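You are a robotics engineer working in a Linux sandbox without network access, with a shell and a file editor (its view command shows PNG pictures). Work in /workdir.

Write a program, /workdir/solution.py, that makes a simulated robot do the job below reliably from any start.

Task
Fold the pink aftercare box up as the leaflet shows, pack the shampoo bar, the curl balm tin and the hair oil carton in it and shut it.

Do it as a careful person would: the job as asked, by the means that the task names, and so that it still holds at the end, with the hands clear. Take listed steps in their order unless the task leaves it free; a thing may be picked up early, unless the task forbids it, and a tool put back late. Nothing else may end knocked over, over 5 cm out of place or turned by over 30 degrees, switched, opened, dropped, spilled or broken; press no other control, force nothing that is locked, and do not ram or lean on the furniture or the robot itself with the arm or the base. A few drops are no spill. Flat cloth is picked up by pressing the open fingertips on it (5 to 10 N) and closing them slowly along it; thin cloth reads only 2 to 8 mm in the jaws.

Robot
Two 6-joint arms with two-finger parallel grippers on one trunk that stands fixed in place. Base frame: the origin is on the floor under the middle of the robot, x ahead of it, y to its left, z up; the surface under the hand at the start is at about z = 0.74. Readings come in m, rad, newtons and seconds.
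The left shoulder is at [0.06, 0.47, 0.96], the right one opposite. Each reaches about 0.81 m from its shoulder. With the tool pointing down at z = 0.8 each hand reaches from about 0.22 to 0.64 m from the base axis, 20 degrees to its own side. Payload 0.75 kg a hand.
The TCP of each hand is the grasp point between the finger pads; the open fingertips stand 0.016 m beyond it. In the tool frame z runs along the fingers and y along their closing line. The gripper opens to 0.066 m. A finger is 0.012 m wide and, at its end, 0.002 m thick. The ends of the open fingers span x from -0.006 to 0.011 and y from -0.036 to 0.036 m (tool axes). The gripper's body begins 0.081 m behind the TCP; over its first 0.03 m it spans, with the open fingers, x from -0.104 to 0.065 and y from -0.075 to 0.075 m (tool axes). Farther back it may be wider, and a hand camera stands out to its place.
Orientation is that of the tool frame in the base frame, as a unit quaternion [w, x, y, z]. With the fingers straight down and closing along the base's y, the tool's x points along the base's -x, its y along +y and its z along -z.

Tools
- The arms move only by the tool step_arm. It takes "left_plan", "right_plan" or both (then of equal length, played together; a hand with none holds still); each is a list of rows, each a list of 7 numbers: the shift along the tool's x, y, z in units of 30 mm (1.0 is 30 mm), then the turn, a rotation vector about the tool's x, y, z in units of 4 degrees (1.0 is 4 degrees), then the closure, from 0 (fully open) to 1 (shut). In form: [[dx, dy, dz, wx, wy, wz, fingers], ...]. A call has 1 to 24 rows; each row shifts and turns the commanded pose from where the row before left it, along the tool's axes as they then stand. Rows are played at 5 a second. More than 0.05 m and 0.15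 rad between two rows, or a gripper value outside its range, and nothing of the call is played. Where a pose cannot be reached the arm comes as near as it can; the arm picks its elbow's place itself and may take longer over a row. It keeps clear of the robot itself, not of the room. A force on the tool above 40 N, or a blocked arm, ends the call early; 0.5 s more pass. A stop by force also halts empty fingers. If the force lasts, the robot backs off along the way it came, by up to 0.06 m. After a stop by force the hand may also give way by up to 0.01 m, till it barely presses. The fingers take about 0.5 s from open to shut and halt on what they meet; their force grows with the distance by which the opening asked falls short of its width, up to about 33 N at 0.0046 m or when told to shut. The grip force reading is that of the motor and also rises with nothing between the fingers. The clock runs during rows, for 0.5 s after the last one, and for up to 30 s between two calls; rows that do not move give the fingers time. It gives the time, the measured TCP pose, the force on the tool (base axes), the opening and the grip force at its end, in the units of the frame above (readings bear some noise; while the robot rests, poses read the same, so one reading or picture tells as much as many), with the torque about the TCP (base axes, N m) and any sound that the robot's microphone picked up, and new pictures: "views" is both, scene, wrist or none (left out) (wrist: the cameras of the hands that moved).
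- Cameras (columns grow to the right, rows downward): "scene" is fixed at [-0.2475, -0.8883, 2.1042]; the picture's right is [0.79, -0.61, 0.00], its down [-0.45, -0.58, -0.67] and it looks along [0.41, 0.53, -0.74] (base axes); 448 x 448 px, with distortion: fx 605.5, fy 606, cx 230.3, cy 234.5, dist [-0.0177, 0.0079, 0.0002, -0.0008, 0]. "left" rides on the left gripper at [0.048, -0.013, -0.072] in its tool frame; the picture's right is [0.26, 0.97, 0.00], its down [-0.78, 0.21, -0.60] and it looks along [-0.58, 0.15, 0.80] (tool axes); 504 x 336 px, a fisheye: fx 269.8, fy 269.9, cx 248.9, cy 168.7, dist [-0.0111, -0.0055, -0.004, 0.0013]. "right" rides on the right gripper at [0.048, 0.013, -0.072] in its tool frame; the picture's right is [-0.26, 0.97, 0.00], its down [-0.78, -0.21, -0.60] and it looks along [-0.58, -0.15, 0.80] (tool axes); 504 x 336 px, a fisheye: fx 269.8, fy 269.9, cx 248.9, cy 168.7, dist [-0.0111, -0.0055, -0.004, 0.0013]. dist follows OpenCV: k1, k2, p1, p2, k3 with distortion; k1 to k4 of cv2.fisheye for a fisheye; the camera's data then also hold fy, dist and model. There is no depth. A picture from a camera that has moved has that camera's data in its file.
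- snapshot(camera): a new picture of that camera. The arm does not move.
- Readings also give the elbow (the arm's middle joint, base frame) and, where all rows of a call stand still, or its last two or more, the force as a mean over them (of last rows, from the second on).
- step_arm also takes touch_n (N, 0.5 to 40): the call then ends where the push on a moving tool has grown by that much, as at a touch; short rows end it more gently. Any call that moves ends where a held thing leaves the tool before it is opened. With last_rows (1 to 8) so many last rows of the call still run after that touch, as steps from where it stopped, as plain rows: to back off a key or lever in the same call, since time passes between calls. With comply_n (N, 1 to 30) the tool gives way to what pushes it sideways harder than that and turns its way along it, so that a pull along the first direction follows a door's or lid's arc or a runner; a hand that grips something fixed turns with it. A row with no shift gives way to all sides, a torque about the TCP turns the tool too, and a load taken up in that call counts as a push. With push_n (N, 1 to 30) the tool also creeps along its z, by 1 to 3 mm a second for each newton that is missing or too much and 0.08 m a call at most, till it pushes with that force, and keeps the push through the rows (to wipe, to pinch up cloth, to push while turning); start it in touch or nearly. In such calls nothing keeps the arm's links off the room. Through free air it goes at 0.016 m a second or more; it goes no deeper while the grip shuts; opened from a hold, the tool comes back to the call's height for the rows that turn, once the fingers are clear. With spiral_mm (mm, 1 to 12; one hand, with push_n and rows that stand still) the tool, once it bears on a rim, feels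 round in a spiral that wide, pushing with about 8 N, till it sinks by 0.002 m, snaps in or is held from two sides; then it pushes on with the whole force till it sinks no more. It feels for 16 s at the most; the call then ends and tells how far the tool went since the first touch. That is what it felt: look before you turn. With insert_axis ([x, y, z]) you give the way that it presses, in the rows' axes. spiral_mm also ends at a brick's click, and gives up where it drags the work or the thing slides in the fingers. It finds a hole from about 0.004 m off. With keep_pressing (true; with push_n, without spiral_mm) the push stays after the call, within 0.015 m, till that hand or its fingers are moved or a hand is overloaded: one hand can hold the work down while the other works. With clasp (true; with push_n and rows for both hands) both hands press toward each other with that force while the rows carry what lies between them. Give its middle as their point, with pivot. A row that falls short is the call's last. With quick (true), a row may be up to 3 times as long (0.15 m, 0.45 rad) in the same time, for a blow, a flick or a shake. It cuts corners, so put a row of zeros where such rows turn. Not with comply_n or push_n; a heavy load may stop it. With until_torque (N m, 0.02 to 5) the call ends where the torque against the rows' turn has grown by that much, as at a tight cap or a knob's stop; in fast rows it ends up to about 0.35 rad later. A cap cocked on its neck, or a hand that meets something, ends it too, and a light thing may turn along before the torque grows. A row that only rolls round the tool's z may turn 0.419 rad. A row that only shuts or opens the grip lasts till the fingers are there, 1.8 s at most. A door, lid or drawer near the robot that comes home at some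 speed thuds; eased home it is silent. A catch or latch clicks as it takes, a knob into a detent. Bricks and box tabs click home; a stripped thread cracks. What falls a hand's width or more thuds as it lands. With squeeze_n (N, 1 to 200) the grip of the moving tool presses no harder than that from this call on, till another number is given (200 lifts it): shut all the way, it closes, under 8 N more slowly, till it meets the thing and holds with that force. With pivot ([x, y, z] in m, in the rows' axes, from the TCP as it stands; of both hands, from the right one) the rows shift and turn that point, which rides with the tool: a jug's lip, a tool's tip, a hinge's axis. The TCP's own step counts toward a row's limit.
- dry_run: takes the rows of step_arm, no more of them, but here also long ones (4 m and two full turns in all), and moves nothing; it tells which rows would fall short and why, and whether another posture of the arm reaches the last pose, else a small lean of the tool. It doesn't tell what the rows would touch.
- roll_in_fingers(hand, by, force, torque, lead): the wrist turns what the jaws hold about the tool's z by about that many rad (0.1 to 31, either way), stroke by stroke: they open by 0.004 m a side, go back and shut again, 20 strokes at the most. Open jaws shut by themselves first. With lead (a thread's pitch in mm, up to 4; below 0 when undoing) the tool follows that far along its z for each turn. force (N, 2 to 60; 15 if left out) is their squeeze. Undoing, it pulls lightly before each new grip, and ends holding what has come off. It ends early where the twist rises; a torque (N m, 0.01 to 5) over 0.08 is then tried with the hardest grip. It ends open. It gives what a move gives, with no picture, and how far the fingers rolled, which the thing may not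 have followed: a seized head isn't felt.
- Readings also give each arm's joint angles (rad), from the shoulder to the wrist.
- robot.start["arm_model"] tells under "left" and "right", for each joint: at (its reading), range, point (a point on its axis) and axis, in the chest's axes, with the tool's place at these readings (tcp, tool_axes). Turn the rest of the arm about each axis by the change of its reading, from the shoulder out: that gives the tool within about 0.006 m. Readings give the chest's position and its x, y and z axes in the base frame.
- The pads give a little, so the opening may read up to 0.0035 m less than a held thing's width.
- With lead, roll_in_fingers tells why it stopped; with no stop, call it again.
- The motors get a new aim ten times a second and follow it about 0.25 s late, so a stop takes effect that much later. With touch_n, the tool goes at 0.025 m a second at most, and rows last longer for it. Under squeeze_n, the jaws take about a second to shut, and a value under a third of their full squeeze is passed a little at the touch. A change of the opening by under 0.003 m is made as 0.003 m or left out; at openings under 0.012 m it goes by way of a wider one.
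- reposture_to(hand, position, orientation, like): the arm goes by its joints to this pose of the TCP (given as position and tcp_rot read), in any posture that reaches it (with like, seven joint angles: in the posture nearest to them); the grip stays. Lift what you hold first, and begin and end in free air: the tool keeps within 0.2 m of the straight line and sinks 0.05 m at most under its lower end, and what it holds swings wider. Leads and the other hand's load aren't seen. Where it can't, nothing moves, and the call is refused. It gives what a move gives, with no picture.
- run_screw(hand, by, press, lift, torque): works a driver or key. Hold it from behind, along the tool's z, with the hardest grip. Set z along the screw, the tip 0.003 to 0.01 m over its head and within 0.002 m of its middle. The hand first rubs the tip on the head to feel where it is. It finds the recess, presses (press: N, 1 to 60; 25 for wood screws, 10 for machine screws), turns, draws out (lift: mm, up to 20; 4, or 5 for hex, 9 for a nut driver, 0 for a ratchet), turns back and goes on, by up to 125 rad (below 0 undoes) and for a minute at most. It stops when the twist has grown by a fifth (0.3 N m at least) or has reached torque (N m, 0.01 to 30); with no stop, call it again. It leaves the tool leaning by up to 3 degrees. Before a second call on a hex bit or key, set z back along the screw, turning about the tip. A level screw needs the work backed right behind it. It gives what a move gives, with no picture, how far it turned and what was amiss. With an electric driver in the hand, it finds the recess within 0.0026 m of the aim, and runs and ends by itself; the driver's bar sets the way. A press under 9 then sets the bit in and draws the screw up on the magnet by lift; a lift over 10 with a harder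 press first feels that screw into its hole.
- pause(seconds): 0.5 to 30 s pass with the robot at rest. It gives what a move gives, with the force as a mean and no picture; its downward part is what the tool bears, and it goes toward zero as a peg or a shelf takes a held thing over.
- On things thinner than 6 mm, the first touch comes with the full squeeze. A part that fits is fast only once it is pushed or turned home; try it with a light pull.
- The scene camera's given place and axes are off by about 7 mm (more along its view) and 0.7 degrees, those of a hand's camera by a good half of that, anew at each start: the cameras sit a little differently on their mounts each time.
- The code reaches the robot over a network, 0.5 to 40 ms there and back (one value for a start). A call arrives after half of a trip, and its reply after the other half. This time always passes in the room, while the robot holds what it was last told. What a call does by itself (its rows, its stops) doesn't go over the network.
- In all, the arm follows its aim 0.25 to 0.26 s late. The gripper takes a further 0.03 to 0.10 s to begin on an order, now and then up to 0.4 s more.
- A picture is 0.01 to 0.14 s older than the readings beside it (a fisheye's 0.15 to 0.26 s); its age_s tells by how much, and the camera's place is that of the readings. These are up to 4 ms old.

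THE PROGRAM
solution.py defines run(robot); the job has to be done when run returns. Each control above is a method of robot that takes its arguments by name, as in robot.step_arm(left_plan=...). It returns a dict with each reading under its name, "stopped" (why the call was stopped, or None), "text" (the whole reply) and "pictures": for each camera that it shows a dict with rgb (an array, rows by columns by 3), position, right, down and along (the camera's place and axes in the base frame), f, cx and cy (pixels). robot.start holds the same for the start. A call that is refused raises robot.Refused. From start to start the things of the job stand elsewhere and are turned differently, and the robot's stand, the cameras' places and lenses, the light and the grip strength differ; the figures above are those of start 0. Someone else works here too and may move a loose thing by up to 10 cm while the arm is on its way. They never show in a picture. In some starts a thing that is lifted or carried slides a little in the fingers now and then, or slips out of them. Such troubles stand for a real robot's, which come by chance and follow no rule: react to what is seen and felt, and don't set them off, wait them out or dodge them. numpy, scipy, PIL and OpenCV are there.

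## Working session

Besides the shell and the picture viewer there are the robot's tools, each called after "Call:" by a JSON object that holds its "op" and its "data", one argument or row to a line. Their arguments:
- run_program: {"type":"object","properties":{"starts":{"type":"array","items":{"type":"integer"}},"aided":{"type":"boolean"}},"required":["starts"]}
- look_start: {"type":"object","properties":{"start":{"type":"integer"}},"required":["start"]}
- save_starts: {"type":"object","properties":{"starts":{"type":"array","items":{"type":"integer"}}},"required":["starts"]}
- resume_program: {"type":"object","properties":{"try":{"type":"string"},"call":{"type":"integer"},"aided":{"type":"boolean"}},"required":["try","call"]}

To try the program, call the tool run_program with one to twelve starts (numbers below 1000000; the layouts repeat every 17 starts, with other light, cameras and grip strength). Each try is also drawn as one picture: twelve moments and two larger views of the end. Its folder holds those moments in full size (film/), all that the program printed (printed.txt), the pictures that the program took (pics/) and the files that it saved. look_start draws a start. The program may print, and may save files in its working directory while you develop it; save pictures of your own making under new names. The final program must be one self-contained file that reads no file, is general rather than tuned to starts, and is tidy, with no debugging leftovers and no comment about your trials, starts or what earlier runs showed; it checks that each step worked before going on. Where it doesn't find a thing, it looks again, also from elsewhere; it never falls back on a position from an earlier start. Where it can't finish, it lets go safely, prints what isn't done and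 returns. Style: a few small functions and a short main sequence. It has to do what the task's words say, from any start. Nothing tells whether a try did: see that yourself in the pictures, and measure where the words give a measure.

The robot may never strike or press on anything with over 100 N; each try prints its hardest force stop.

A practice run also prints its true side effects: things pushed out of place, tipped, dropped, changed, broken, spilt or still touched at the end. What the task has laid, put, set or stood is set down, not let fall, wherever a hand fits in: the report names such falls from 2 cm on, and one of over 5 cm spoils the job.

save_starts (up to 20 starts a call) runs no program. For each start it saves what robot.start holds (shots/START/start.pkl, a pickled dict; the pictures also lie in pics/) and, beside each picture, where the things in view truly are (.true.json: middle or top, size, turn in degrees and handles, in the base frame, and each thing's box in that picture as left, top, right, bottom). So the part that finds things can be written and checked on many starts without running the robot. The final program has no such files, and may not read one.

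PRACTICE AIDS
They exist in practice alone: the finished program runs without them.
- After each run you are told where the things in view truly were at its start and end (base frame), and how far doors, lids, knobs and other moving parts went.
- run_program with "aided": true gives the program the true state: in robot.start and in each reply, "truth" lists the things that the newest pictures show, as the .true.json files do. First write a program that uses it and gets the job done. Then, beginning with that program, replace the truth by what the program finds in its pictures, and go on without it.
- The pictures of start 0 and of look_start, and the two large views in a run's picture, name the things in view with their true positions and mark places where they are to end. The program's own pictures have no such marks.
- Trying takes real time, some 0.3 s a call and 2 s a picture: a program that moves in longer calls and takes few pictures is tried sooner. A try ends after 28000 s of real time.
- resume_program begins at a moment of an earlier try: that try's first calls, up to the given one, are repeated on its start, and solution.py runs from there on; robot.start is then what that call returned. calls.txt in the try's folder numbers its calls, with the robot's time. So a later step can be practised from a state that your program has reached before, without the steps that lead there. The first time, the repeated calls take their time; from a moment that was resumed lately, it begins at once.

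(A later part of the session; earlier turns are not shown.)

```bash
cd /workdir/dev && sed -n 400,760p p4_job.py
```

```text
    job.box.fold.update({"wall top": 9, "inner wall": 4})


def anchor_base(job):
    job.hold_down(job.left, (0, 46, 4), pointing(-90, 36, 90), 14)


def raise_front(job, name):
    """Slide a right fingertip under the lifted edge and sweep the front wall up, as far as the arm reaches."""
    centre(job, 0.025)
    arm, F = job.right, job.box.crease(name)
    path = [behind(F, point, 50, -25, -1) for point in ((93, 1), (87, 27), (73, 49), (54, 67), (31, 80), (-8, 79), (-22, 71), (-28, 62))]
    anchor_base(job)
    job.alight(arm, *behind(F, (114, 1.5), 50, -25, -1))
    with suppress(OutOfReach):
        for goal in path:
            arm.go([goal], 0.008, push=-F[:3, 0])
            log("raise", arm, 1)
    arm.go([behind(F, point, 50, -25, -1) for point in ((40, 78), (75, 65), (130, 100))], 0.02)
    job.box.fold.update({"front wall": 44, "wall top": 17, "inner wall": 7})
    job.park(arm)
    let_go(job.left)


CURL = (  # inner fingertip (u, w), tilt, opening, push (u, w)
    ((20, 86), -22, 54, (-1, 0)), ((-14, 89), -22, 56, (-2, -1)), ((-25, 81), -20, 58, (-1, -3)),
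    ((-32, 72), -15, 58, (0, -4)), ((-35, 62), -12, 56, (1, -4)), ((-35, 52), -9, 52, (1, -4)),
    ((-34, 42), -6, 46, (1, -4)), ((-33, 31), -3, 41, (1, -3)), ((-31, 21), 0, 37, (1, -2)),
    ((-28, 12), 0, 33, (0, -1)), ((-25, 5), 0, 29, (0, -1)))


def press_ridge(job):
    """Press on the top of the rolled wall till its tabs click into the base."""
    arm = job.left

    def over(y, z):
        return job.on_box((60, y, z), pointing(-130, 35, 90)), 0

    let_go(arm, 0.085)
    arm.go([over(0, 90), over(-70.5, 80)], 0.025)
    for z, step in ((64, 0.01), (55, 0.004)):
        arm.trim()
        arm.go([over(-70.5, z)], step)
    for newtons in (12, 20, 28):
        if not job.latched():
            arm.follow([(arm.aim, 0)], (0, 0, -newtons), wait=3)
            log("press", arm)
    arm.go([over(-70.5, 62), over(-70.5, 80), over(10, 90)], 0.025)


def roll_home(job):
    """Curl the inner wall over the ears with the right hand and pinch it at its foot, so that the tabs find their slots."""
    near_tray(job)
    arm, F = job.right, job.box.crease("front wall")

    def goal(point, tilt, width):
        return across(F, *point, tilt, width, -50, 1), width * MM

    anchor_base(job)
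    job.travel(arm, *goal((115, 90), -22, 30))
    arm.go([goal((90, 64), -22, 40)], 0.015)
    arm.trim()
    for point, tilt, width, push in CURL:
        arm.go([goal(point, tilt, width)], 0.005, push=F[:3, :3] @ [push[0], 0, push[1]])
        log("curl %d %d" % point, arm)
    arm.follow([(arm.solve(goal((-8.4, 5), 0, 10)[0], arm.aim)[0], 0)], (0, 0, -2), wait=7, squeeze_n=30)
    log("pinch", arm)
    arm.grip(0.014, wait=1)
    arm.grip(0, 7, wait=6)
    log("eased", arm)
    press_ridge(job)
    arm.go([goal((-20, 8), 0, 28), goal((-58, 20), 0, 66), goal((-58, 80), 0, 66)], 0.01, squeeze_n=200)
    log("off", arm)
    job.box.fold.update(zip(FRONT, (90, 80, 100)))
    job.box.fold.update({"right side": 89, "left side": 89, "right front ear": 90, "left front ear": 90})
    job.park(arm)


def near_tray(job):
    """Bring the box, its front now off the table, nearer to the right arm."""
    bring(job, 0.372, max(0.075, job.first_y - 0.125))


def fold_front(job):
    fold, job.focus = job.box.fold, -30
    job.attempt("lifting the front's edge", lambda: sum(fold[name] for name in FRONT) > 8, lambda: lift_front(job), FRONT[1:], 5)
    job.fold("front wall", 20, raise_front, FRONT[1:])
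    job.attempt("rolling the front wall in", lambda: job.latched() and fold["front wall"] > 83, lambda: roll_home(job), FRONT[:1])


TOP = "back wall", "lid", "right lid wing", "left lid wing", "lid flap"


def hold_front(job):
    arm = job.right
    if not arm.push.any():
        near_tray(job)
        job.park(job.left)
        job.alight(arm, across(job.box.crease("front wall"), -3.4, 22, 0, 0, -30, 1), 36 * MM, heights=(40,))
        arm.grip(0, 18, wait=5)
        arm.follow([(arm.aim, 0)], (0, 0, -6), wait=2)
        log("holds", arm)


def raise_back(job, name):
    """Tilt the box by its front wall, get a finger under the lid's end and swing the back wall up."""
    hold_front(job)
    arm, F, base = job.left, job.box.crease(name), job.box.panel("base")
    held, edge = job.right.tip(job.right.aim), apply(base, [0, -78 * MM, 0])
    end = 233 if job.box.fold["lid flap"] < 30 else 192

    def tilt(angle):
        R = rotv(np.radians(angle) * base[:3, 0])
        job.right.go([(frame(R, edge - R @ edge) @ held, 0)], 0.01, push=job.right.push)

    def under_lid(wall, bend=0):
        return behind(F, wall_point(wall, 49) + wall_point(wall + bend, end - 69), 66, 0, 1)

    tilt(8)
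    job.alight(arm, *behind(F, (end + 12, 1.5), 66, 0, 1))
    arm.go([behind(F, (end - 19, 1), 66, 0, 1)], 0.008)
    log("under", arm)
    arm.go([under_lid(8)], 0.01)
    tilt(0)
    arm.go([under_lid(wall) for wall in (25, 45, 65, 80, 90)] + [under_lid(90, 15)], 0.02)
    log("raised", arm)
    arm.go([under_lid(wall) for wall in (90, 75, 60, 45, 30)], 0.025)
    arm.go([(backed(under_lid(30)[0], 0.08), OPEN)], 0.02)
    job.box.fold[name] = 36


def turn_pinched(arm, pose, first, peak, last, squeeze):
    """Pinch a flap, turn it to a peak, ease it back and draw off."""
    arm.grip(0, squeeze, wait=6)
    log("pinched", arm)
    arm.go([(pose(a), 0) for a in np.linspace(first, peak, 10)[1:]], 0.024, wait=6)
    log("turned", arm)
    arm.go([(pose(a, True), 0) for a in np.linspace(peak, last + 3, 5)[1:]], 0.024)
    off = pose(last, True)
    arm.go([(off, 0.016), (backed(off, 0.005), 0.02), (backed(off, 0.06), 0.03)], 0.015, squeeze_n=200)


def pinch_wing(job, name):
    """Take a wing from beyond the raised lid's end and turn it past square."""
    hold_front(job)
    F, up, first = job.box.crease(name), -1 if "right" in name else 1, job.box.fold[name]

    def pose(angle, _=False):
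        R = ry(-angle) @ rx(90 * up) @ ry(22 * np.clip((angle - 30) / 90, 0, 1)) @ rz(180) @ DOWN
        return F @ frame(R, ry(-angle) @ [33 * MM, -up * 38 * MM, 0])

    job.close_in(job.left, pose(first), 40 * MM)
    turn_pinched(job.left, pose, first, 152, 82, 24)
    job.box.fold[name] = 82


def pinch_tuck(job, name):
    """Take the tuck by its edge and turn it over while the lid is laid back. It must stay springy to hold the lid."""
    hold_front(job)
    fold, first = job.box.fold, job.box.fold[name]

    def pose(angle, laid=False):
        share = 0 if laid else min(1, 1.6 * (136 - angle) / (136 - first))
        F = job.box.crease(name, {key: share * fold[key] for key in TOP[:2]})
        return across(F, *wall_point(angle, 18), angle - 90)

    job.close_in(job.left, pose(first), 40 * MM)
    turn_pinched(job.left, pose, first, 136, 74, 20)
    fold.update({name: 72, "back wall": 3, "lid": 0})


def set_wing(job, name):
    hold_front(job)
    F, way = job.box.crease(name, {"back wall": 0, "lid": 0}), 1 if "right" in name else -1
    with Lever(job, F, 41.4, job.box.fold[name], way, 10 * way, farthest=44) as lever:
        lever.flatten(35, (38, 26, 0.38 * lever.inside))
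    job.box.fold.update({name: 91, "back wall": 3})


def fold_lid(job):
    job.focus = 170
    job.fold("back wall", 25, raise_back, TOP[1:])
    for wing in TOP[2:4]:
        job.fold(wing, 62, pinch_wing, TOP[:2])
    job.fold("lid flap", 60, pinch_tuck, TOP[:2])
    for wing in TOP[2:4]:
        job.fold(wing, 86.5, set_wing, TOP[:2])
    job.fold("back wall", 25, raise_back, TOP[1:2])
    job.release()
    job.look()


def seek(job, name):
    """Look for one of the goods where it is expected, then all over the right hand's part of the table."""
    arm, expected = job.right, job.spots.get(name)
    places = [(*expected[:2], 0.27)] if expected is not None else []
    places += [(0.43, job.box.y - 0.3, 0.38), (job.box.x, job.box.y - 0.05, 0.3), (0.5, job.box.y - 0.17, 0.34), (0.4, -0.4, 0.38)]
    for x, y, distance in places:
        dx, dy = [x, y] - arm.points[0][:2]
        view = job.picture(arm, np.array([x, y, TRAY]), np.degrees(np.arctan2(dy, dx)), 0, 0, distance)
        if abs(y - job.box.y) < 0.08:
            refine([view], job.box, [], (12, 6, 3))
            log_glance(view)
        spot = find_good(view, name, (x, y), 0.65 * distance)
        if spot is not None:
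            job.spots[name] = spot
            return spot
    raise Mishap("finding the " + name)


def carry_path(job, pick, put):
    """Poses that keep a good low over the table and lift it just over the box's wall."""
    poses = [blend(pick, put, s) for s in np.linspace(0, 1, 9)]
    return [raised(T, np.interp(np.hypot(T[0, 3] - job.box.x, T[1, 3] - job.box.y), (0.17, 0.21), (0.064, 0.036))) for T in poses]


SLANTS = (0, 0), (0, 180), (14, 0), (14, 180), (25, 180), (26, 0), (36, 180)  # tilt, and roll that lifts the camera


def plan_grasp(job, name, spot):
    """Fingertip poses on a good where it lies and where it goes, tilted no more than the arm's reach asks."""
    _, tint, place, turn = GOODS[name]
    starts, ends = ((spot[2], spot[2] + 180), (turn, turn + 180)) if tint else (range(0, 360, 45), (80,))
    for leans in ((0,), (10, -10), (17, -17)):
        plans = []
        for lean, (tilt, roll), start, end in product(leans, SLANTS, starts, ends):
            R = pointing(0, tilt, roll)
            pick = frame(rz(start) @ rx(lean) @ R, [*spot[:2], TRAY + 0.009])
            put = job.on_box((*place, CARD + 9), rz(end) @ R)
            run = job.right.posture([put, *carry_path(job, pick, put)[::-2], pick, raised(pick, 0.09)], 0.1)
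            if run is not None:
                plans.append((tilt + 10 * gap(pick, put)[1] + 200 * max(0, 0.9 - run[:, 2].min()), pick, put))
        if plans:
            return min(plans, key=lambda plan: plan[0])[1:]
    raise OutOfReach("the right hand does not reach the " + name)


def pick_up(job, name, spot, pick):
    """Take a last look from just above a good, then grip it."""
    arm, (size, tint) = job.right, GOODS[name][:2]
    width = min(OPEN, (size[1] + 24) * MM)
    job.travel(arm, backed(pick, 0.065) @ frame(np.eye(3), [0.02, 0, 0]), OPEN, wait=2, views="wrist")
    seen = find_good(View(arm, spot), name, spot, 0.09)
    log_good(name, spot, seen)
    if seen is None or np.linalg.norm(seen[:2] - spot[:2]) > 0.015:
        raise Mishap("it is no longer where it was")
    pick = frame(rz((seen[2] - spot[2] + 90) % 180 - 90) @ pick[:3, :3], [*seen[:2], pick[2, 3]])
    for height in (0.03, 0.018):
        arm.go([(raised(pick, height), width)], 0.015)
        arm.trim()
    arm.go([(pick, width)], 0.005)
    log("at", arm)
    arm.grip(0, 7, wait=9)
    log("gripped", arm)
    if abs(arm.opening / MM - size[1]) > 10:
        raise Mishap("it is not between the fingers")
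    arm.carrying = True
    return pick


def put_in(job, name, spot):
    arm = job.right
    pick, put = plan_grasp(job, name, spot)
    path = carry_path(job, pick_up(job, name, spot, pick), put)
    arm.go([(path[0], 0)], 0.01)
    job.spots[name] = put[:3, 3]
    arm.go([(T, 0) for T in path[1:]], 0.02)
    for height in (0.055, 0.028):
        arm.trim()
        arm.go([(raised(put, height), 0)], 0.012)
    arm.trim()
    arm.go([(put, 0)], 0.006, push=(0, 0, -2), wait=2)
    log("put", arm)
    width, arm.carrying = min(OPEN, arm.opening + 0.008), False
    arm.grip(width)
    arm.go([(raised(put, 0.02), width), (raised(put, 0.08), width)], 0.012)


def pack(job):
    for name, (_, _, place, _) in GOODS.items():
        for tries_left in range(5, -1, -1):
            spot = seek(job, name)
            log_good(name, spot, spot)
            if np.linalg.norm(spot[:2] - job.on_box((*place, 0))[:2, 3]) < 0.016:
                break
            if not tries_left:
                raise Mishap("packing the " + name)
            try:
                put_in(job, name, spot)
            except Mishap as trouble:
                print("packing the", name, "-", trouble)
                job.release()
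    job.park(job.right)
    job.look()


SHUT = (  # back wall, lid, distance of the fingertip from the lid's crease, jaw opening
    (50, 0, 123, 66), (70, 0, 121, 66), (90, 0, 116, 66), (90, 15, 110, 66), (90, 30, 105, 66), (90, 44, 100, 58),
    (90, 53, 98, 40))


def lower_lid(job):
    """Swing the lid over with the left hand, steer the tuck inside the front wall with the right, and press it home."""
    arm, right, F, R = job.left, job.right, job.box.crease("back wall"), pointing(90, 38, -90)

    def on_lid(wall, bend, along, width):
        return behind(F, wall_point(wall, 49.2) + wall_point(wall + bend, along, 1.5), width, 12, 1)

    def on_tuck(bend, angle, off=1.5):
        u, w = wall_point(90, 49.2) + wall_point(90 + bend, 142.9) + wall_point(90 + bend + angle, 28, off)
        return job.on_box((-16, u + 72.6, w - 1.6), R), 0

    first, tuck = on_lid(job.box.fold["back wall"] - 6, 0, 123, 66), job.box.fold["lid flap"]
    job.hold_down(right, (-16, -73, 54), R, 7)
    job.travel(arm, backed(first[0], 0.08), OPEN)
    arm.go([first] + [on_lid(*pose) for pose in SHUT], 0.02)
    log("over", arm)
    right.go([(job.on_box((-16, y, z), R), 0) for y, z in ((-82, 64), (-96, 100), (-88, 128))], 0.02)
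    right.go([on_tuck(52, tuck, 10), on_tuck(52, tuck), on_tuck(52, 88)], 0.008)
    right.go([on_tuck(52, 108)], 0.006, push=2.2 * F[:3, 0])
    log("pushed", right)
    for bends in (range(54, 63, 2), range(64, 71, 2), range(72, 77, 2)):
        together((arm, [on_lid(90, b + 2, 98, 40 - (b - 53) * 0.7) for b in bends]),
                 (right, [on_tuck(b, 108 + (b - 52) * 0.35) for b in bends]))
        log("both", arm)
        log("both", right)
        if arm.force[2] > 12:
            raise Mishap("the tuck stands on the front wall")
    arm.go([on_lid(90, 82, 98, 24)], 0.006)
    right.go([(backed(right.tip(right.aim), distance), 0) for distance in (0.01, 0.06)], 0.02)
    home = on_lid(90, 90, 98, 24)
    arm.go([home], 0.006)
    arm.press(8)
    log("pressed", arm)
    arm.go([(raised(home[0], 0.012), home[1])], 0.002)
    job.box.fold.update(zip(TOP, (88, 92, 90, 90, 90)))
    let_go(arm)
    job.park(right)


def shut(job):
    fold, job.focus = job.box.fold, 30
    job.attempt("shutting the lid", lambda: fold["back wall"] > 83 and fold["back wall"] + fold["lid"] > 175,
                lambda: lower_lid(job), TOP)


STEPS = get_ready, fold_sides, fold_ears, fold_front, fold_lid, pack, shut


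def run(robot):
    job = Job(robot)
    try:
        for step in STEPS:
            step(job)
    except (Mishap, robot.Refused) as trouble:
        print("Not done:", trouble)
    with suppress(Mishap, robot.Refused):
        job.release()
        job.park(job.left)
```

```bash
cd /workdir/dev && cat p3_see.py dbg.py mk.sh
```

```text
FOCAL = 270


def unit(v):
    return v / np.linalg.norm(v, axis=-1, keepdims=True)


def grid(centre, half, step, z=TABLE):
    """Square of points on a level plane, rows along y and columns along x."""
    ticks = np.arange(-half, half + step / 2, step)
    return np.stack([*np.meshgrid(centre[0] + ticks, centre[1] + ticks), np.full((len(ticks),) * 2, z)], -1)


class Shape:
    """Convex plates of one thickness: their bounding planes and points along their edges."""

    def __init__(self, outlines, thickness):
        self.planes = np.tile([0.0, 0, 0, -1], (len(outlines), 2 + max(map(len, outlines)), 1))
        self.planes[:, :2] = (0, 0, -1, 0), (0, 0, 1, -thickness)
        self.thickness, marks, beside = thickness, [], []
        for i, outline in enumerate(outlines):
            for j, (a, b) in enumerate(zip(outline, np.roll(outline, -1, 0))):
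                length, (c, s) = np.linalg.norm(b - a), unit(b - a)
                self.planes[i, 2 + j] = s, -c, 0, c * a[1] - s * a[0]
                marks += [(i, *(a + t * (b - a)), 0, c, s, 0) for t in np.linspace(0, 1, 2 + int(length / 0.004))[1:-1]]
                beside.append((i, 2 + j, [*(a + b) / 2 + np.array([s, -c]) * 3e-4, thickness / 2, 1]))
        self.piece, self.points, self.tangents = np.array(marks)[:, 0].astype(int), *np.split(np.array(marks)[:, 1:], 2, 1)
        self.cut = np.zeros(self.planes.shape[:2], bool)
        for i, j, point in beside:
            self.cut[i, j] = (self.planes @ point).max(1).min() > 0

    def cast(self, poses, rays):
        """The plate that each ray from the camera meets first, and whether it meets a face of it."""
        planes = self.planes @ np.linalg.inv(poses)
        rate = (rays @ planes[..., :3].reshape(-1, 3).T).reshape(len(rays), *planes.shape[:2]) + 1e-12
        t = -planes[..., 3] / rate
        enter = np.where(rate < 0, t, 0)
        depth = enter.max(2)
        depth[depth >= np.where(rate > 0, t, np.inf).min(2)] = np.inf
        piece, n = depth.argmin(1), np.arange(len(rays))
        met = np.isfinite(depth[n, piece])
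        return np.where(met, piece, -1), met & ~self.cut[piece, enter[n, piece].argmax(1)]

    def contour(self, poses, chosen=slice(None)):
        """Edge points at which the camera sees a face end: plate, point on it, ray and outward normal."""
        piece = self.piece[chosen]
        R, origin = poses[piece, :3, :3], poses[piece, :3, 3]
        above = (R[:, :, 2] * origin).sum(1) < 0
        points = self.points[chosen] + np.outer(above, [0, 0, self.thickness])
        rays = unit(np.einsum("nij,nj->ni", R, points) + origin)
        normals = unit(np.cross(rays, np.einsum("nij,nj->ni", R, self.tangents[chosen]))) * np.where(above, 1, -1)[:, None]
        met, face = self.cast(poses, np.r_[rays - normals * 1.5 / FOCAL, rays + normals * 1.5 / FOCAL])
        n = len(piece)
        seen = (met[:n] == piece) & face[:n] & ~face[n:]
        return piece[seen], points[seen], rays[seen], normals[seen]


def blank_pieces():
    for name, corners in OUTLINES:
        right = np.array(corners) * MM
        left = right[::-1] * [-1, 1]
        yield from [(name, np.r_[right, left])] if len(right) == 2 else [(name, right), (name.replace("right", "left"), left)]


PIECES = [name for name, _ in blank_pieces()]
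BLANK = Shape([outline for _, outline in blank_pieces()], CARD * MM)


class View:
    """A wrist camera's picture; pink runs from 0 on the table to 1 on the card, known is 0 where the robot shows."""

    def __init__(self, arm, centre):
        picture = arm.reply["pictures"][arm.name]
        self.arm, self.q, self.opening = arm, arm.q, arm.opening
        self.rgb, self.dist = picture["rgb"].astype(np.float32), picture["dist"]
        self.focal = 1.005 * np.array([picture["f"], picture["fy"]])
        self.middle = np.array([picture["cx"] + 0.4, picture["cy"] + {"left": 1.25, "right": 2.2}[arm.name]])
        colours = self.sample(self.rgb, apply(self.eye(), grid(centre, 0.22, 0.01))).reshape(-1, 3)
        colours = colours[colours[:, 0] > 0]
        red, bright = colours[:, 0], np.percentile(colours[:, 0], 95)
        self.table = np.median(colours[(red > 0.38 * bright) & (red < 0.8 * bright) & (red - colours[:, 1] < 20)], 0)
        tint = np.float32([3, -2, 0])
        self.pink = (self.rgb - self.table) @ tint / np.percentile((colours - self.table) @ tint, 92)
        chroma = (self.rgb[..., 0] - self.rgb[..., 1] * self.table[0] / self.table[1]) / (0.1 * self.rgb[..., 0] + 25)
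        glare = cv2.morphologyEx(np.clip((self.rgb[..., 0] - 215) / 35, 0, 1), cv2.MORPH_OPEN, np.ones((5, 5)))
        self.pink = np.max([self.pink, chroma, np.where(glare > 0, 0.8 * glare, -1)], 0)
        dark = ((self.rgb.max(2) < 0.62 * self.table.max()) & (chroma < 0.6)).astype(np.uint8)
        dark = cv2.morphologyEx(dark, cv2.MORPH_OPEN, np.ones((7, 7)))
        self.known = 1 - cv2.dilate(dark, np.ones((9, 9)), borderValue=1).astype(np.float32)

    def eye(self):
        """Takes points of the base frame to the camera's."""
        return np.linalg.inv(self.arm.camera(self.q))

    def pixels(self, rays):
        radius = np.hypot(rays[..., 0], rays[..., 1]) + 1e-12
        angle = np.arctan2(radius, rays[..., 2])
        bent = angle * np.polyval([*self.dist[::-1], 1], np.minimum(angle, 1.3) ** 2)
        return rays[..., :2] * (bent / radius)[..., None] * self.focal + self.middle

    def sample(self, image, rays):
        return cv2.remap(image, self.pixels(rays).astype(np.float32), None, cv2.INTER_LINEAR)

    def trace(self, rays, normals, reach):
        """Where the pink ends near each ray, in pixels along its normal, and how sharply."""
        steps = np.arange(-reach - 3, reach + 3.1, 0.5)
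        pink = self.sample(self.pink, rays[:, None] + steps[:, None] * normals[:, None] / FOCAL)
        drop = (pink[:, 3:-9] - pink[:, 9:-3]) * (pink[:, 3:-9] > 0.55)
        best = (drop * (1 - 0.3 * (steps[6:-6] / reach) ** 2)).argmax(1)
        rows, near = np.arange(len(rays))[:, None], best[:, None] + np.arange(1, 12)
        slope = np.maximum(pink[rows, near - 1] - pink[rows, near + 1], 1e-6) ** 2
        return (slope * steps[near]).sum(1) / slope.sum(1), drop[rows[:, 0], best]


def placed(box, fold=None):
    return np.array([box.panel(name, fold) for name in PIECES])


def pair(view, poses, reach):
    """Pair the blank's edge points with edges in a picture; gives the function that tells the misses in pixels."""
    piece, points, rays, normals = BLANK.contour(poses)
    if len(piece):
        offset, drop = view.trace(rays, normals, reach)
        found = rays + offset[:, None] * normals / FOCAL
        good = (drop > 0.15) & (view.sample(view.known, found[:, None])[:, 0] > 0.9)
        piece, points, normals = piece[good], points[good], (normals - offset[:, None] * rays / FOCAL)[good]
    return lambda T: FOCAL * (unit(np.einsum("nij,nj->ni", T[piece, :3, :3], points) + T[piece, :3, 3]) * normals).sum(1)


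def adjust(x, prior, spread, misses, scale, rounds=2):
    """Robust least squares: numbers near their prior that make the misses small."""
    for _ in range(rounds):
        f = misses(x)
        J = np.array([(misses(x + step) - f) * 1e3 for step in np.diag(spread) * 1e-3])
        weighed = J / (scale ** 2 + f ** 2) / 8
        x = x - spread * np.linalg.solve(weighed @ J.T + np.eye(len(x)), weighed @ f + (x - prior) / spread)
    misses(x)
    return x


def locate(views, box, reach, turn):
    """Shift and turn the box till its silhouette covers the pink in the pictures."""
    step, best = 0.005, (-np.inf,)
    points = grid((box.x, box.y), 0.36, step)
    masks = [BLANK.cast(view.eye() @ placed(box), apply(view.eye(), points).reshape(-1, 3))[0] >= 0 for view in views]
    masks = [mask.reshape(points.shape[:2]).astype(np.float32) for mask in masks]
    rims = [mask - cv2.GaussianBlur(mask, (0, 0), 4) for mask in masks]
    for yaw in np.arange(-turn, turn + 1, 4):
        around = apply(frame(rz(yaw), [box.x, box.y, TABLE]), grid((0, 0), 0.36 + reach, step, 0))
        score = sum(cv2.matchTemplate(view.sample((view.pink.clip(0, 1) - 0.5) * view.known, apply(view.eye(), around)),
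                                      rim, cv2.TM_CCORR) for view, rim in zip(views, rims))
        row, column = np.unravel_index(score.argmax(), score.shape)
        best = max(best, (score.max(), *around[row + len(points) // 2, column + len(points) // 2, :2], box.yaw + yaw))
    box.x, box.y, box.yaw = best[1:]


FINGER = np.array([[(-2.48, 0.44, 13), (-14.07, 3.51, -20)], [(8, 0.1, 15.65), (1, 0.1, 15.65)],
                   [(15.6, 17.25, -20), (8.88, 2.94, 13)]]) * MM


def pair_fingers(view, reach):
    """Like pair, for the edges of the camera's own fingers where they stand against the pink."""
    lines = FINGER + [0, view.opening / 2, 0]
    lines = np.r_[lines, lines * [1, -1, 1]]
    points = np.concatenate([np.linspace(a, b, 12)[1:-1] for a, b in lines])

    def seen(points):
        return unit(apply(np.linalg.inv(view.arm.mount @ motion(view.arm.errors[9:])), points))

    rays = seen(points)
    normals = unit(np.cross(*seen(np.repeat(lines, 10, 0).swapaxes(0, 1))))
    offset, drop = view.trace(rays, normals, reach)
    good = drop > 0.6
    normals = (normals - offset[:, None] * rays / FOCAL)[good]
    return lambda: FOCAL * (seen(points[good]) * normals).sum(1)


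def pair_roughly(view, box):
    """Find the flat blank in one picture, however far the camera is from where it is read to be."""
    locate([view], box, 0.15, 48)
    poses, x = view.eye() @ placed(box), np.zeros(6)
    for reach in (20, 12, 6, 3):
        misses = pair(view, motion(x) @ poses, reach)
        x = adjust(x, 0 * x, np.repeat([0.03, 0.08], 3), lambda x: misses(motion(x) @ poses), reach / 5)
    close = np.abs(misses(motion(x) @ poses)) < 1
    return misses if close.sum() > 80 and close.mean() > 0.8 else None


def calibrate(arm, box, pairs, box_spread):
    """Find the arm's errors from pictures of the flat blank, each paired with its edges."""
    spread = np.r_[np.repeat([0.04, 0.005, 0.004, 0.005], [6, 3, 3, 3]), box_spread * np.array([1, 1, 200])]
    prior = np.r_[np.zeros(15), box.x, box.y, box.yaw]

    def misses(x):
        arm.correct(x[:15])
        box.x, box.y, box.yaw = x[15:]
        poses = placed(box)
        return np.concatenate([blank(view.eye() @ poses) for view, blank in pairs] + [finger() for finger in fingers])

    x = np.r_[arm.errors, prior[15:]]
    for reach in (20, 12, 6, 3, 2):
        fingers = [pair_fingers(view, reach) for view, _ in pairs]
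        x = adjust(x, prior, spread, misses, reach / 4)
    return np.median(np.abs(misses(x)))


def agreement(views, box, names, fold=None):
    """How far the pictures bear out the edges of some panels: a score, and the most that it could be."""
    poses, chosen, total = placed(box, fold), np.isin(PIECES, names)[BLANK.piece], np.zeros(2)
    for view in views:
        _, _, rays, normals = BLANK.contour(view.eye() @ poses, chosen)
        if len(rays):
            offset, drop = view.trace(rays, normals, 2)
            known = view.sample(view.known, rays[:, None])[:, 0]
            total += known @ (np.clip(drop / 0.35, 0, 1) * np.exp(-offset ** 2 / 4)), known.sum()
    return total


def scan(views, box, name):
    """Try all angles of one crease."""
    family = [name]
    for child, (parent, _, _) in HINGES.items():
        family += [child] * (parent in family)

    def merit(angle):
        score, most = agreement(views, box, family, {name: angle})
        return score - 0.35 * most - 0.03 * abs(angle - box.fold[name])

    step = 1 if name in ("back wall", "lid") else 2
    angles = np.arange(-40, 130, step) if "ear" in name or name in ("wall top", "inner wall") else np.arange(-4, 102, step)
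    box.fold[name] = max(angles, key=merit)


def refine(views, box, names, reaches):
    x = prior = np.array([box.x, box.y, box.yaw] + [box.fold[name] for name in names], float)

    def misses(x):
        box.x, box.y, box.yaw = x[:3]
        box.fold.update(zip(names, x[3:]))
        poses = placed(box)
        return np.concatenate([blank(eye @ poses) for eye, blank in pairs])

    for reach in reaches:
        pairs = [(view.eye(), pair(view, view.eye() @ placed(box), reach)) for view in views]
        x = adjust(x, prior, np.r_[0.01, 0.01, 3, [3] * len(names)], misses, reach / 4)


def fit_box(views, box, names):
    """Measure the box's place and all its folds; those named may be far from what is expected."""
    locate(views, box, 0.13, 20)
    refine(views, box, [], (10, 5, 3))
    for name in list(names) * min(len(names), 2):
        scan(views, box, name)
    for name in HINGES:
        score, most = agreement(views, box, [name])
        if score < 0.55 * most - 3:
            scan(views, box, name)
    refine(views, box, [name for name in HINGES if box.fold[name] or name in names], (4, 3, 2))
    box.fold.update({name: 0.0 for name, angle in box.fold.items() if angle < 4 and "ear" not in name})
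    score, most = agreement(views, box, PIECES)
    return score / max(most, 100)


GOODS = {  # length and width (mm), colour axis (None: bare metal), place in the box (mm) and turn
    "shampoo bar": ((62, 48), (-1, 0.5, 0.5), (-27, -24), 90),
    "curl balm tin": ((50, 50), None, (-22, 40), 0),
    "hair oil carton": ((88, 28), (0.3, 0.3, -0.6), (41, 2), 90),
}
THICK = 0.02
TRAY = TABLE + 0.004


def find_block(view, size, tint, points):
    """Middle and turn of the coloured patch that has the size of a block."""
    colour = view.sample(view.rgb, apply(view.eye(), points)) - view.table
    mask = (colour @ tint > 18) & (colour[..., 1] > colour[..., 0] - 40)
    mask = cv2.morphologyEx(mask.astype(np.uint8), cv2.MORPH_CLOSE, np.ones((3, 3)))
    for blob in sorted(cv2.findContours(mask, cv2.RETR_EXTERNAL, cv2.CHAIN_APPROX_NONE)[0], key=len, reverse=True):
        rim = points[blob[:, 0, 1], blob[:, 0, 0], :2].astype(np.float32)
        middle, sides, turn = cv2.minAreaRect(rim)
        away = np.array([*middle, TRAY]) - view.arm.camera(view.q)[:3, 3]
        sides = (sides - np.abs(rz(-turn) @ away / away[2])[:2] * THICK) / MM
        if np.abs(np.sort(sides)[::-1] - size).max() < 9:
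            return np.array([*middle, turn if sides[0] > sides[1] else turn + 90])
    return None


def find_disc(view, radius, points):
    """Middle of the best circle of edges with a radius in steps of the grid."""
    colour = cv2.GaussianBlur(view.sample(view.rgb, apply(view.eye(), points)), (0, 0), 1)
    gy, gx = np.gradient(colour.mean(2))
    inside = cv2.blur(colour, (radius, radius)) / view.table
    plain = (np.ptp(inside, axis=2) < 0.17 * inside.max(2)) & (inside.min(2) > 0.85)
    edges = (gx + 1j * gy) ** 2 / (gx ** 2 + gy ** 2 + 5)
    y, x = np.mgrid[-radius - 4:radius + 5, -radius - 4:radius + 5]
    ring, bearing = np.exp(-(np.hypot(x, y) - radius) ** 2 / 3), np.arctan2(y, x)
    scores = []
    for middle in np.arange(6) * np.pi / 3:
        arc = ring * (np.cos(bearing - middle) > 0.8)
        arc = arc / arc.sum() * np.exp(2j * bearing)
        scores.append(cv2.filter2D(edges.real, -1, arc.real) + cv2.filter2D(edges.imag, -1, arc.imag))
    score = np.sort(scores, 0)[:4].mean(0) * plain
    row, column = np.unravel_index(score.argmax(), score.shape)
    log_score(score, row, column)
    return np.array([*points[row, column, :2], 0]) if score.max() > 0.3 else None


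def find_good(view, name, centre, half):
    """Place and turn of one of the goods near a point, or None."""
    size, tint = GOODS[name][:2]
    if tint is None:
        return find_disc(view, size[0] // 2, grid(centre, half, MM, TRAY + THICK))
    return find_block(view, size, tint, grid(centre, half, MM, TRAY + THICK / 2))

import pickle,os,time,builtins,traceback
np.set_printoptions(precision=3, suppress=True, linewidth=200)
FAKE=os.environ.get('FAKE'); VERB=0; RESUME=None
LOG=open('log.txt','w'); J=None; LOOKS=[]; STATES={}; TRUE={}; LAST={}; T0=time.time()
SHORT={n:''.join(w[0] for w in n.split())+(n.split()[-1][1] if n in('lid','left side','right side') else '') for n in HINGES}
def say(*a): builtins.print(*a,file=LOG,flush=True)
def print(*a): builtins.print(*a); say(J.robot.n,'PRINT',*a)
def tr(r): return {t['name'][19:] if t['name'].startswith('pink') else t['name']:t for t in r.get('truth',[])}
def ang(r):
    T=tr(r); o=[]
    if '' in T: t=T['']; o.append('(%d %d %d y%.0f t%.0f)'%(*np.round((np.array(t['centre'])-[0,0,.741])/MM),t['yaw'],t['tilt']))
    return ' '.join(o+['%s:%.0f'%(SHORT[n],T[n]['now']) for n in HINGES if n in T and abs(T[n]['now']-LAST.get(n,0))>1.5 and not LAST.update({n:T[n]['now']})])
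def log(tag,a,level=0):
    B=np.linalg.inv(J.box.panel('base')); T=B@a.tip(); A=B@a.tip(a.aim)
    say(' '*(2+level)+str(J.robot.n),a.name[0],tag,'%d,%d,%d'%tuple((T[:3,3]/MM).round()),'e%.0f,%.0f,%.0f'%tuple((T-A)[:3,3]/MM),'w',round(a.opening/MM,1),'g',a.reply[a.name+'_gripper_force'],'F%.0f,%.0f,%.0f'%tuple(B[:3,:3]@a.force),ang(a.reply))
def log_score(score,r,c):
    s=score.copy(); s[max(r-20,0):r+20,max(c-20,0):c+20]=0; say('   ring %.2f %.2f'%(score.max(),s.max()))
def log_good(name,spot,seen):
    t=TRUE.get(name); b=TRUE.get(''); o=''
    if seen is not None:
        p=apply(np.linalg.inv(J.box.panel('base')),[*seen[:2],0])[:2]/MM; o='box frame %d %d %d'%(*p,(seen[2]-J.box.yaw)%180)
        if t and b: o+=' true %d %d z%d %d tilt %d'%(*(rz(-b['yaw'])@(np.array(t['centre'])-b['centre'])/MM),(t['yaw']-b['yaw'])%180,t['tilt'])
    say(J.robot.n,'GOOD',name,o)
def log_glance(view):
    if FAKE: return
    keep('glance',[view],after=state(J.box)); sc,most=agreement([view],J.box,PIECES); b=TRUE.get(''); o=''
    if b and J.gauge is not None: o='err %.0f %.0f %.1f'%tuple(np.array([(J.box.x-b['centre'][0])/MM,(J.box.y-b['centre'][1])/MM,J.box.yaw-b['yaw']])-J.gauge)
    say(' ',J.robot.n,view.arm.name[0],'glance %.2f of %d'%(sc/max(most,1),most),o)
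class Count:
    def __init__(s,r,n): s.r=r; s.n=n; s.start=r.start; s.Refused=r.Refused; s.peak=0; s.t=0
    def __getattr__(s,k):
        def f(**kw):
            s.n+=1; r=getattr(s.r,k)(**kw); s.t=r['time_s']; TRUE.update(tr(r))
            s.peak=max(s.peak,*[np.linalg.norm(r[h+'_ft_force']) for h in ('left','right')])
            if r.get('stopped'): say(s.n,'STOP',r['stopped'][:110])
            for key in r:
                if not key.startswith(('stop','text','time','left','right','chest','truth','pictures','arm_model')) and r[key]: say(s.n,'KEY',key,r[key])
            return r
        return f
def pack_view(v): return dict(hand=v.arm.name,errors=v.arm.errors,mount=v.arm.mount,q=v.q,opening=v.opening,centre=v.centre,picture={**v.picture,'rgb':cv2.imencode('.png',v.picture['rgb'])[1]})
def keep(kind,views,**more):
    with open('looks.pkl','ab') as f: pickle.dump(dict(kind=kind,n=J.robot.n,views=[pack_view(v) for v in views],truth=dict(TRUE),**more),f)
def state(b): return b.x,b.y,b.yaw,dict(b.fold)
def checkpoint():
    STATES[J.robot.n]=pickle.dumps(dict(box=state(J.box),rest=(J.focus,J.first_y,J.spots,J.stage,J.gauge),arms=[{k:v for k,v in a.__dict__.items() if k not in('robot','reply')} for a in (J.left,J.right)]))
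    pickle.dump(STATES,open('states.pkl','wb'))
_view=View.__init__
def _v(s,arm,centre):
    s.picture,s.centre=arm.reply['pictures'].get(arm.name),centre
    if not FAKE: _view(s,arm,centre)
View.__init__=_v
_fit=fit_box
def fit_box(views,box,names):
    before=state(box); t=time.time(); q=1 if FAKE else _fit(views,box,names); o=''
    if not FAKE: keep('box',views,before=before,after=state(box),names=list(names))
    if '' in TRUE and not FAKE:
        b=TRUE['']; d=np.array([(box.x-b['centre'][0])/MM,(box.y-b['centre'][1])/MM,box.yaw-b['yaw']])
        if J.gauge is None: J.gauge=d
        o='err %.0f %.0f %.1f'%tuple(d-J.gauge)
    say(J.robot.n,'LOOK t%d q%.2f (%d %d %.0f)'%(J.robot.t,q,box.x/MM,box.y/MM,box.yaw),o,*['%s:%.0f'%(SHORT[n],box.fold[n])+('[%.0f]'%TRUE[n]['now'] if n in TRUE and abs(TRUE[n]['now']-box.fold[n])>2.5 and not FAKE else '') for n in HINGES if abs(box.fold[n]-before[3][n])>2.5 or n in names and len(names)<7 or n in TRUE and abs(TRUE[n]['now']-box.fold[n])>2.5 and not FAKE],'peak %.0f'%J.robot.peak); J.robot.peak=0
    checkpoint(); return q
_cal=calibrate
def calibrate(arm,box,pairs,spread):
    if FAKE: return 0
    e=_cal(arm,box,pairs,spread); keep('cal',[v for v,_ in pairs],after=state(box))
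    say(J.robot.n,'CAL',arm.name,len(pairs),round(e,2),np.degrees(arm.offset).round(1),(arm.errors[6:12]/MM).round(1),np.degrees(arm.errors[12:]).round(1),'(%d %d %.0f)'%(box.x/MM,box.y/MM,box.yaw)); return e
_good=find_good
def find_good(view,name,centre,half):
    if FAKE: return J.spots[name]*[1,1,0] if np.size(J.spots.get(name))==3 and abs(J.spots[name][2]-.75)<.05 else np.array([*TRUE[name]['centre'][:2],TRUE[name]['yaw']])
    keep('good',[view],name=name,centre=centre,half=half,after=state(J.box)); return _good(view,name,centre,half)
if FAKE:
    def refine(*a): pass
    def pair_roughly(view,box): box.x,box.y,box.yaw=*TRUE['']['centre'][:2],TRUE['']['yaw']; return True
_job=Job.__init__
def _j(s,robot):
    global J; J=s; n=0; s.robot=Count(robot,0); s.gauge=None; s.stage=0; TRUE.update(tr(robot.start))
    if RESUME and robot.start['time_s']>1:
        d,n=[(d,n) for d,n in RESUME if abs(float([l for l in open('/workdir/runs/%s/calls.txt'%d) if l.split()[0].rstrip('.:')==str(n)][0].split()[1].rstrip('s:'))-robot.start['time_s'])<900][0] if len(RESUME)>1 else RESUME[0]
        S=pickle.loads(pickle.load(open('/workdir/runs/%s/states.pkl'%d,'rb'))[n]); s.robot.n=n
        s.left,s.right=Arm.__new__(Arm),Arm.__new__(Arm)
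        for a,D in zip((s.left,s.right),S['arms']): a.clicks=0; a.__dict__.update(D); a.robot=s.robot; a.correct(a.errors); a.read(robot.start)
        s.box=Box(*S['box'][:3]); s.box.fold=S['box'][3]; s.focus,s.first_y,s.spots,s.stage,s.gauge=S['rest']
    else: _job(s,s.robot)
Job.__init__=_j
def staged(i,f):
    def g(job):
        if i<job.stage or i>UPTO: return
        job.stage=i; checkpoint(); say(job.robot.n,'STAGE',f.__name__,'t%d real %d'%(job.robot.t,time.time()-T0))
        try: f(job)
        except Exception as e:
            if not isinstance(e,Mishap): say(traceback.format_exc())
            raise
    return g
UPTO=9
STEPS=[staged(i,f) for i,f in enumerate(STEPS)]
#!/bin/sh
# usage: mk.sh 'UPTO=2; RESUME=[("060_start7",123)]'
cd /workdir/dev; cat p1_arm.py p2_box.py p3_see.py p4_job.py dbg.py > ../solution.py; printf '%s\n' "$1" >> ../solution.py; python3 -m py_compile ../solution.py
```

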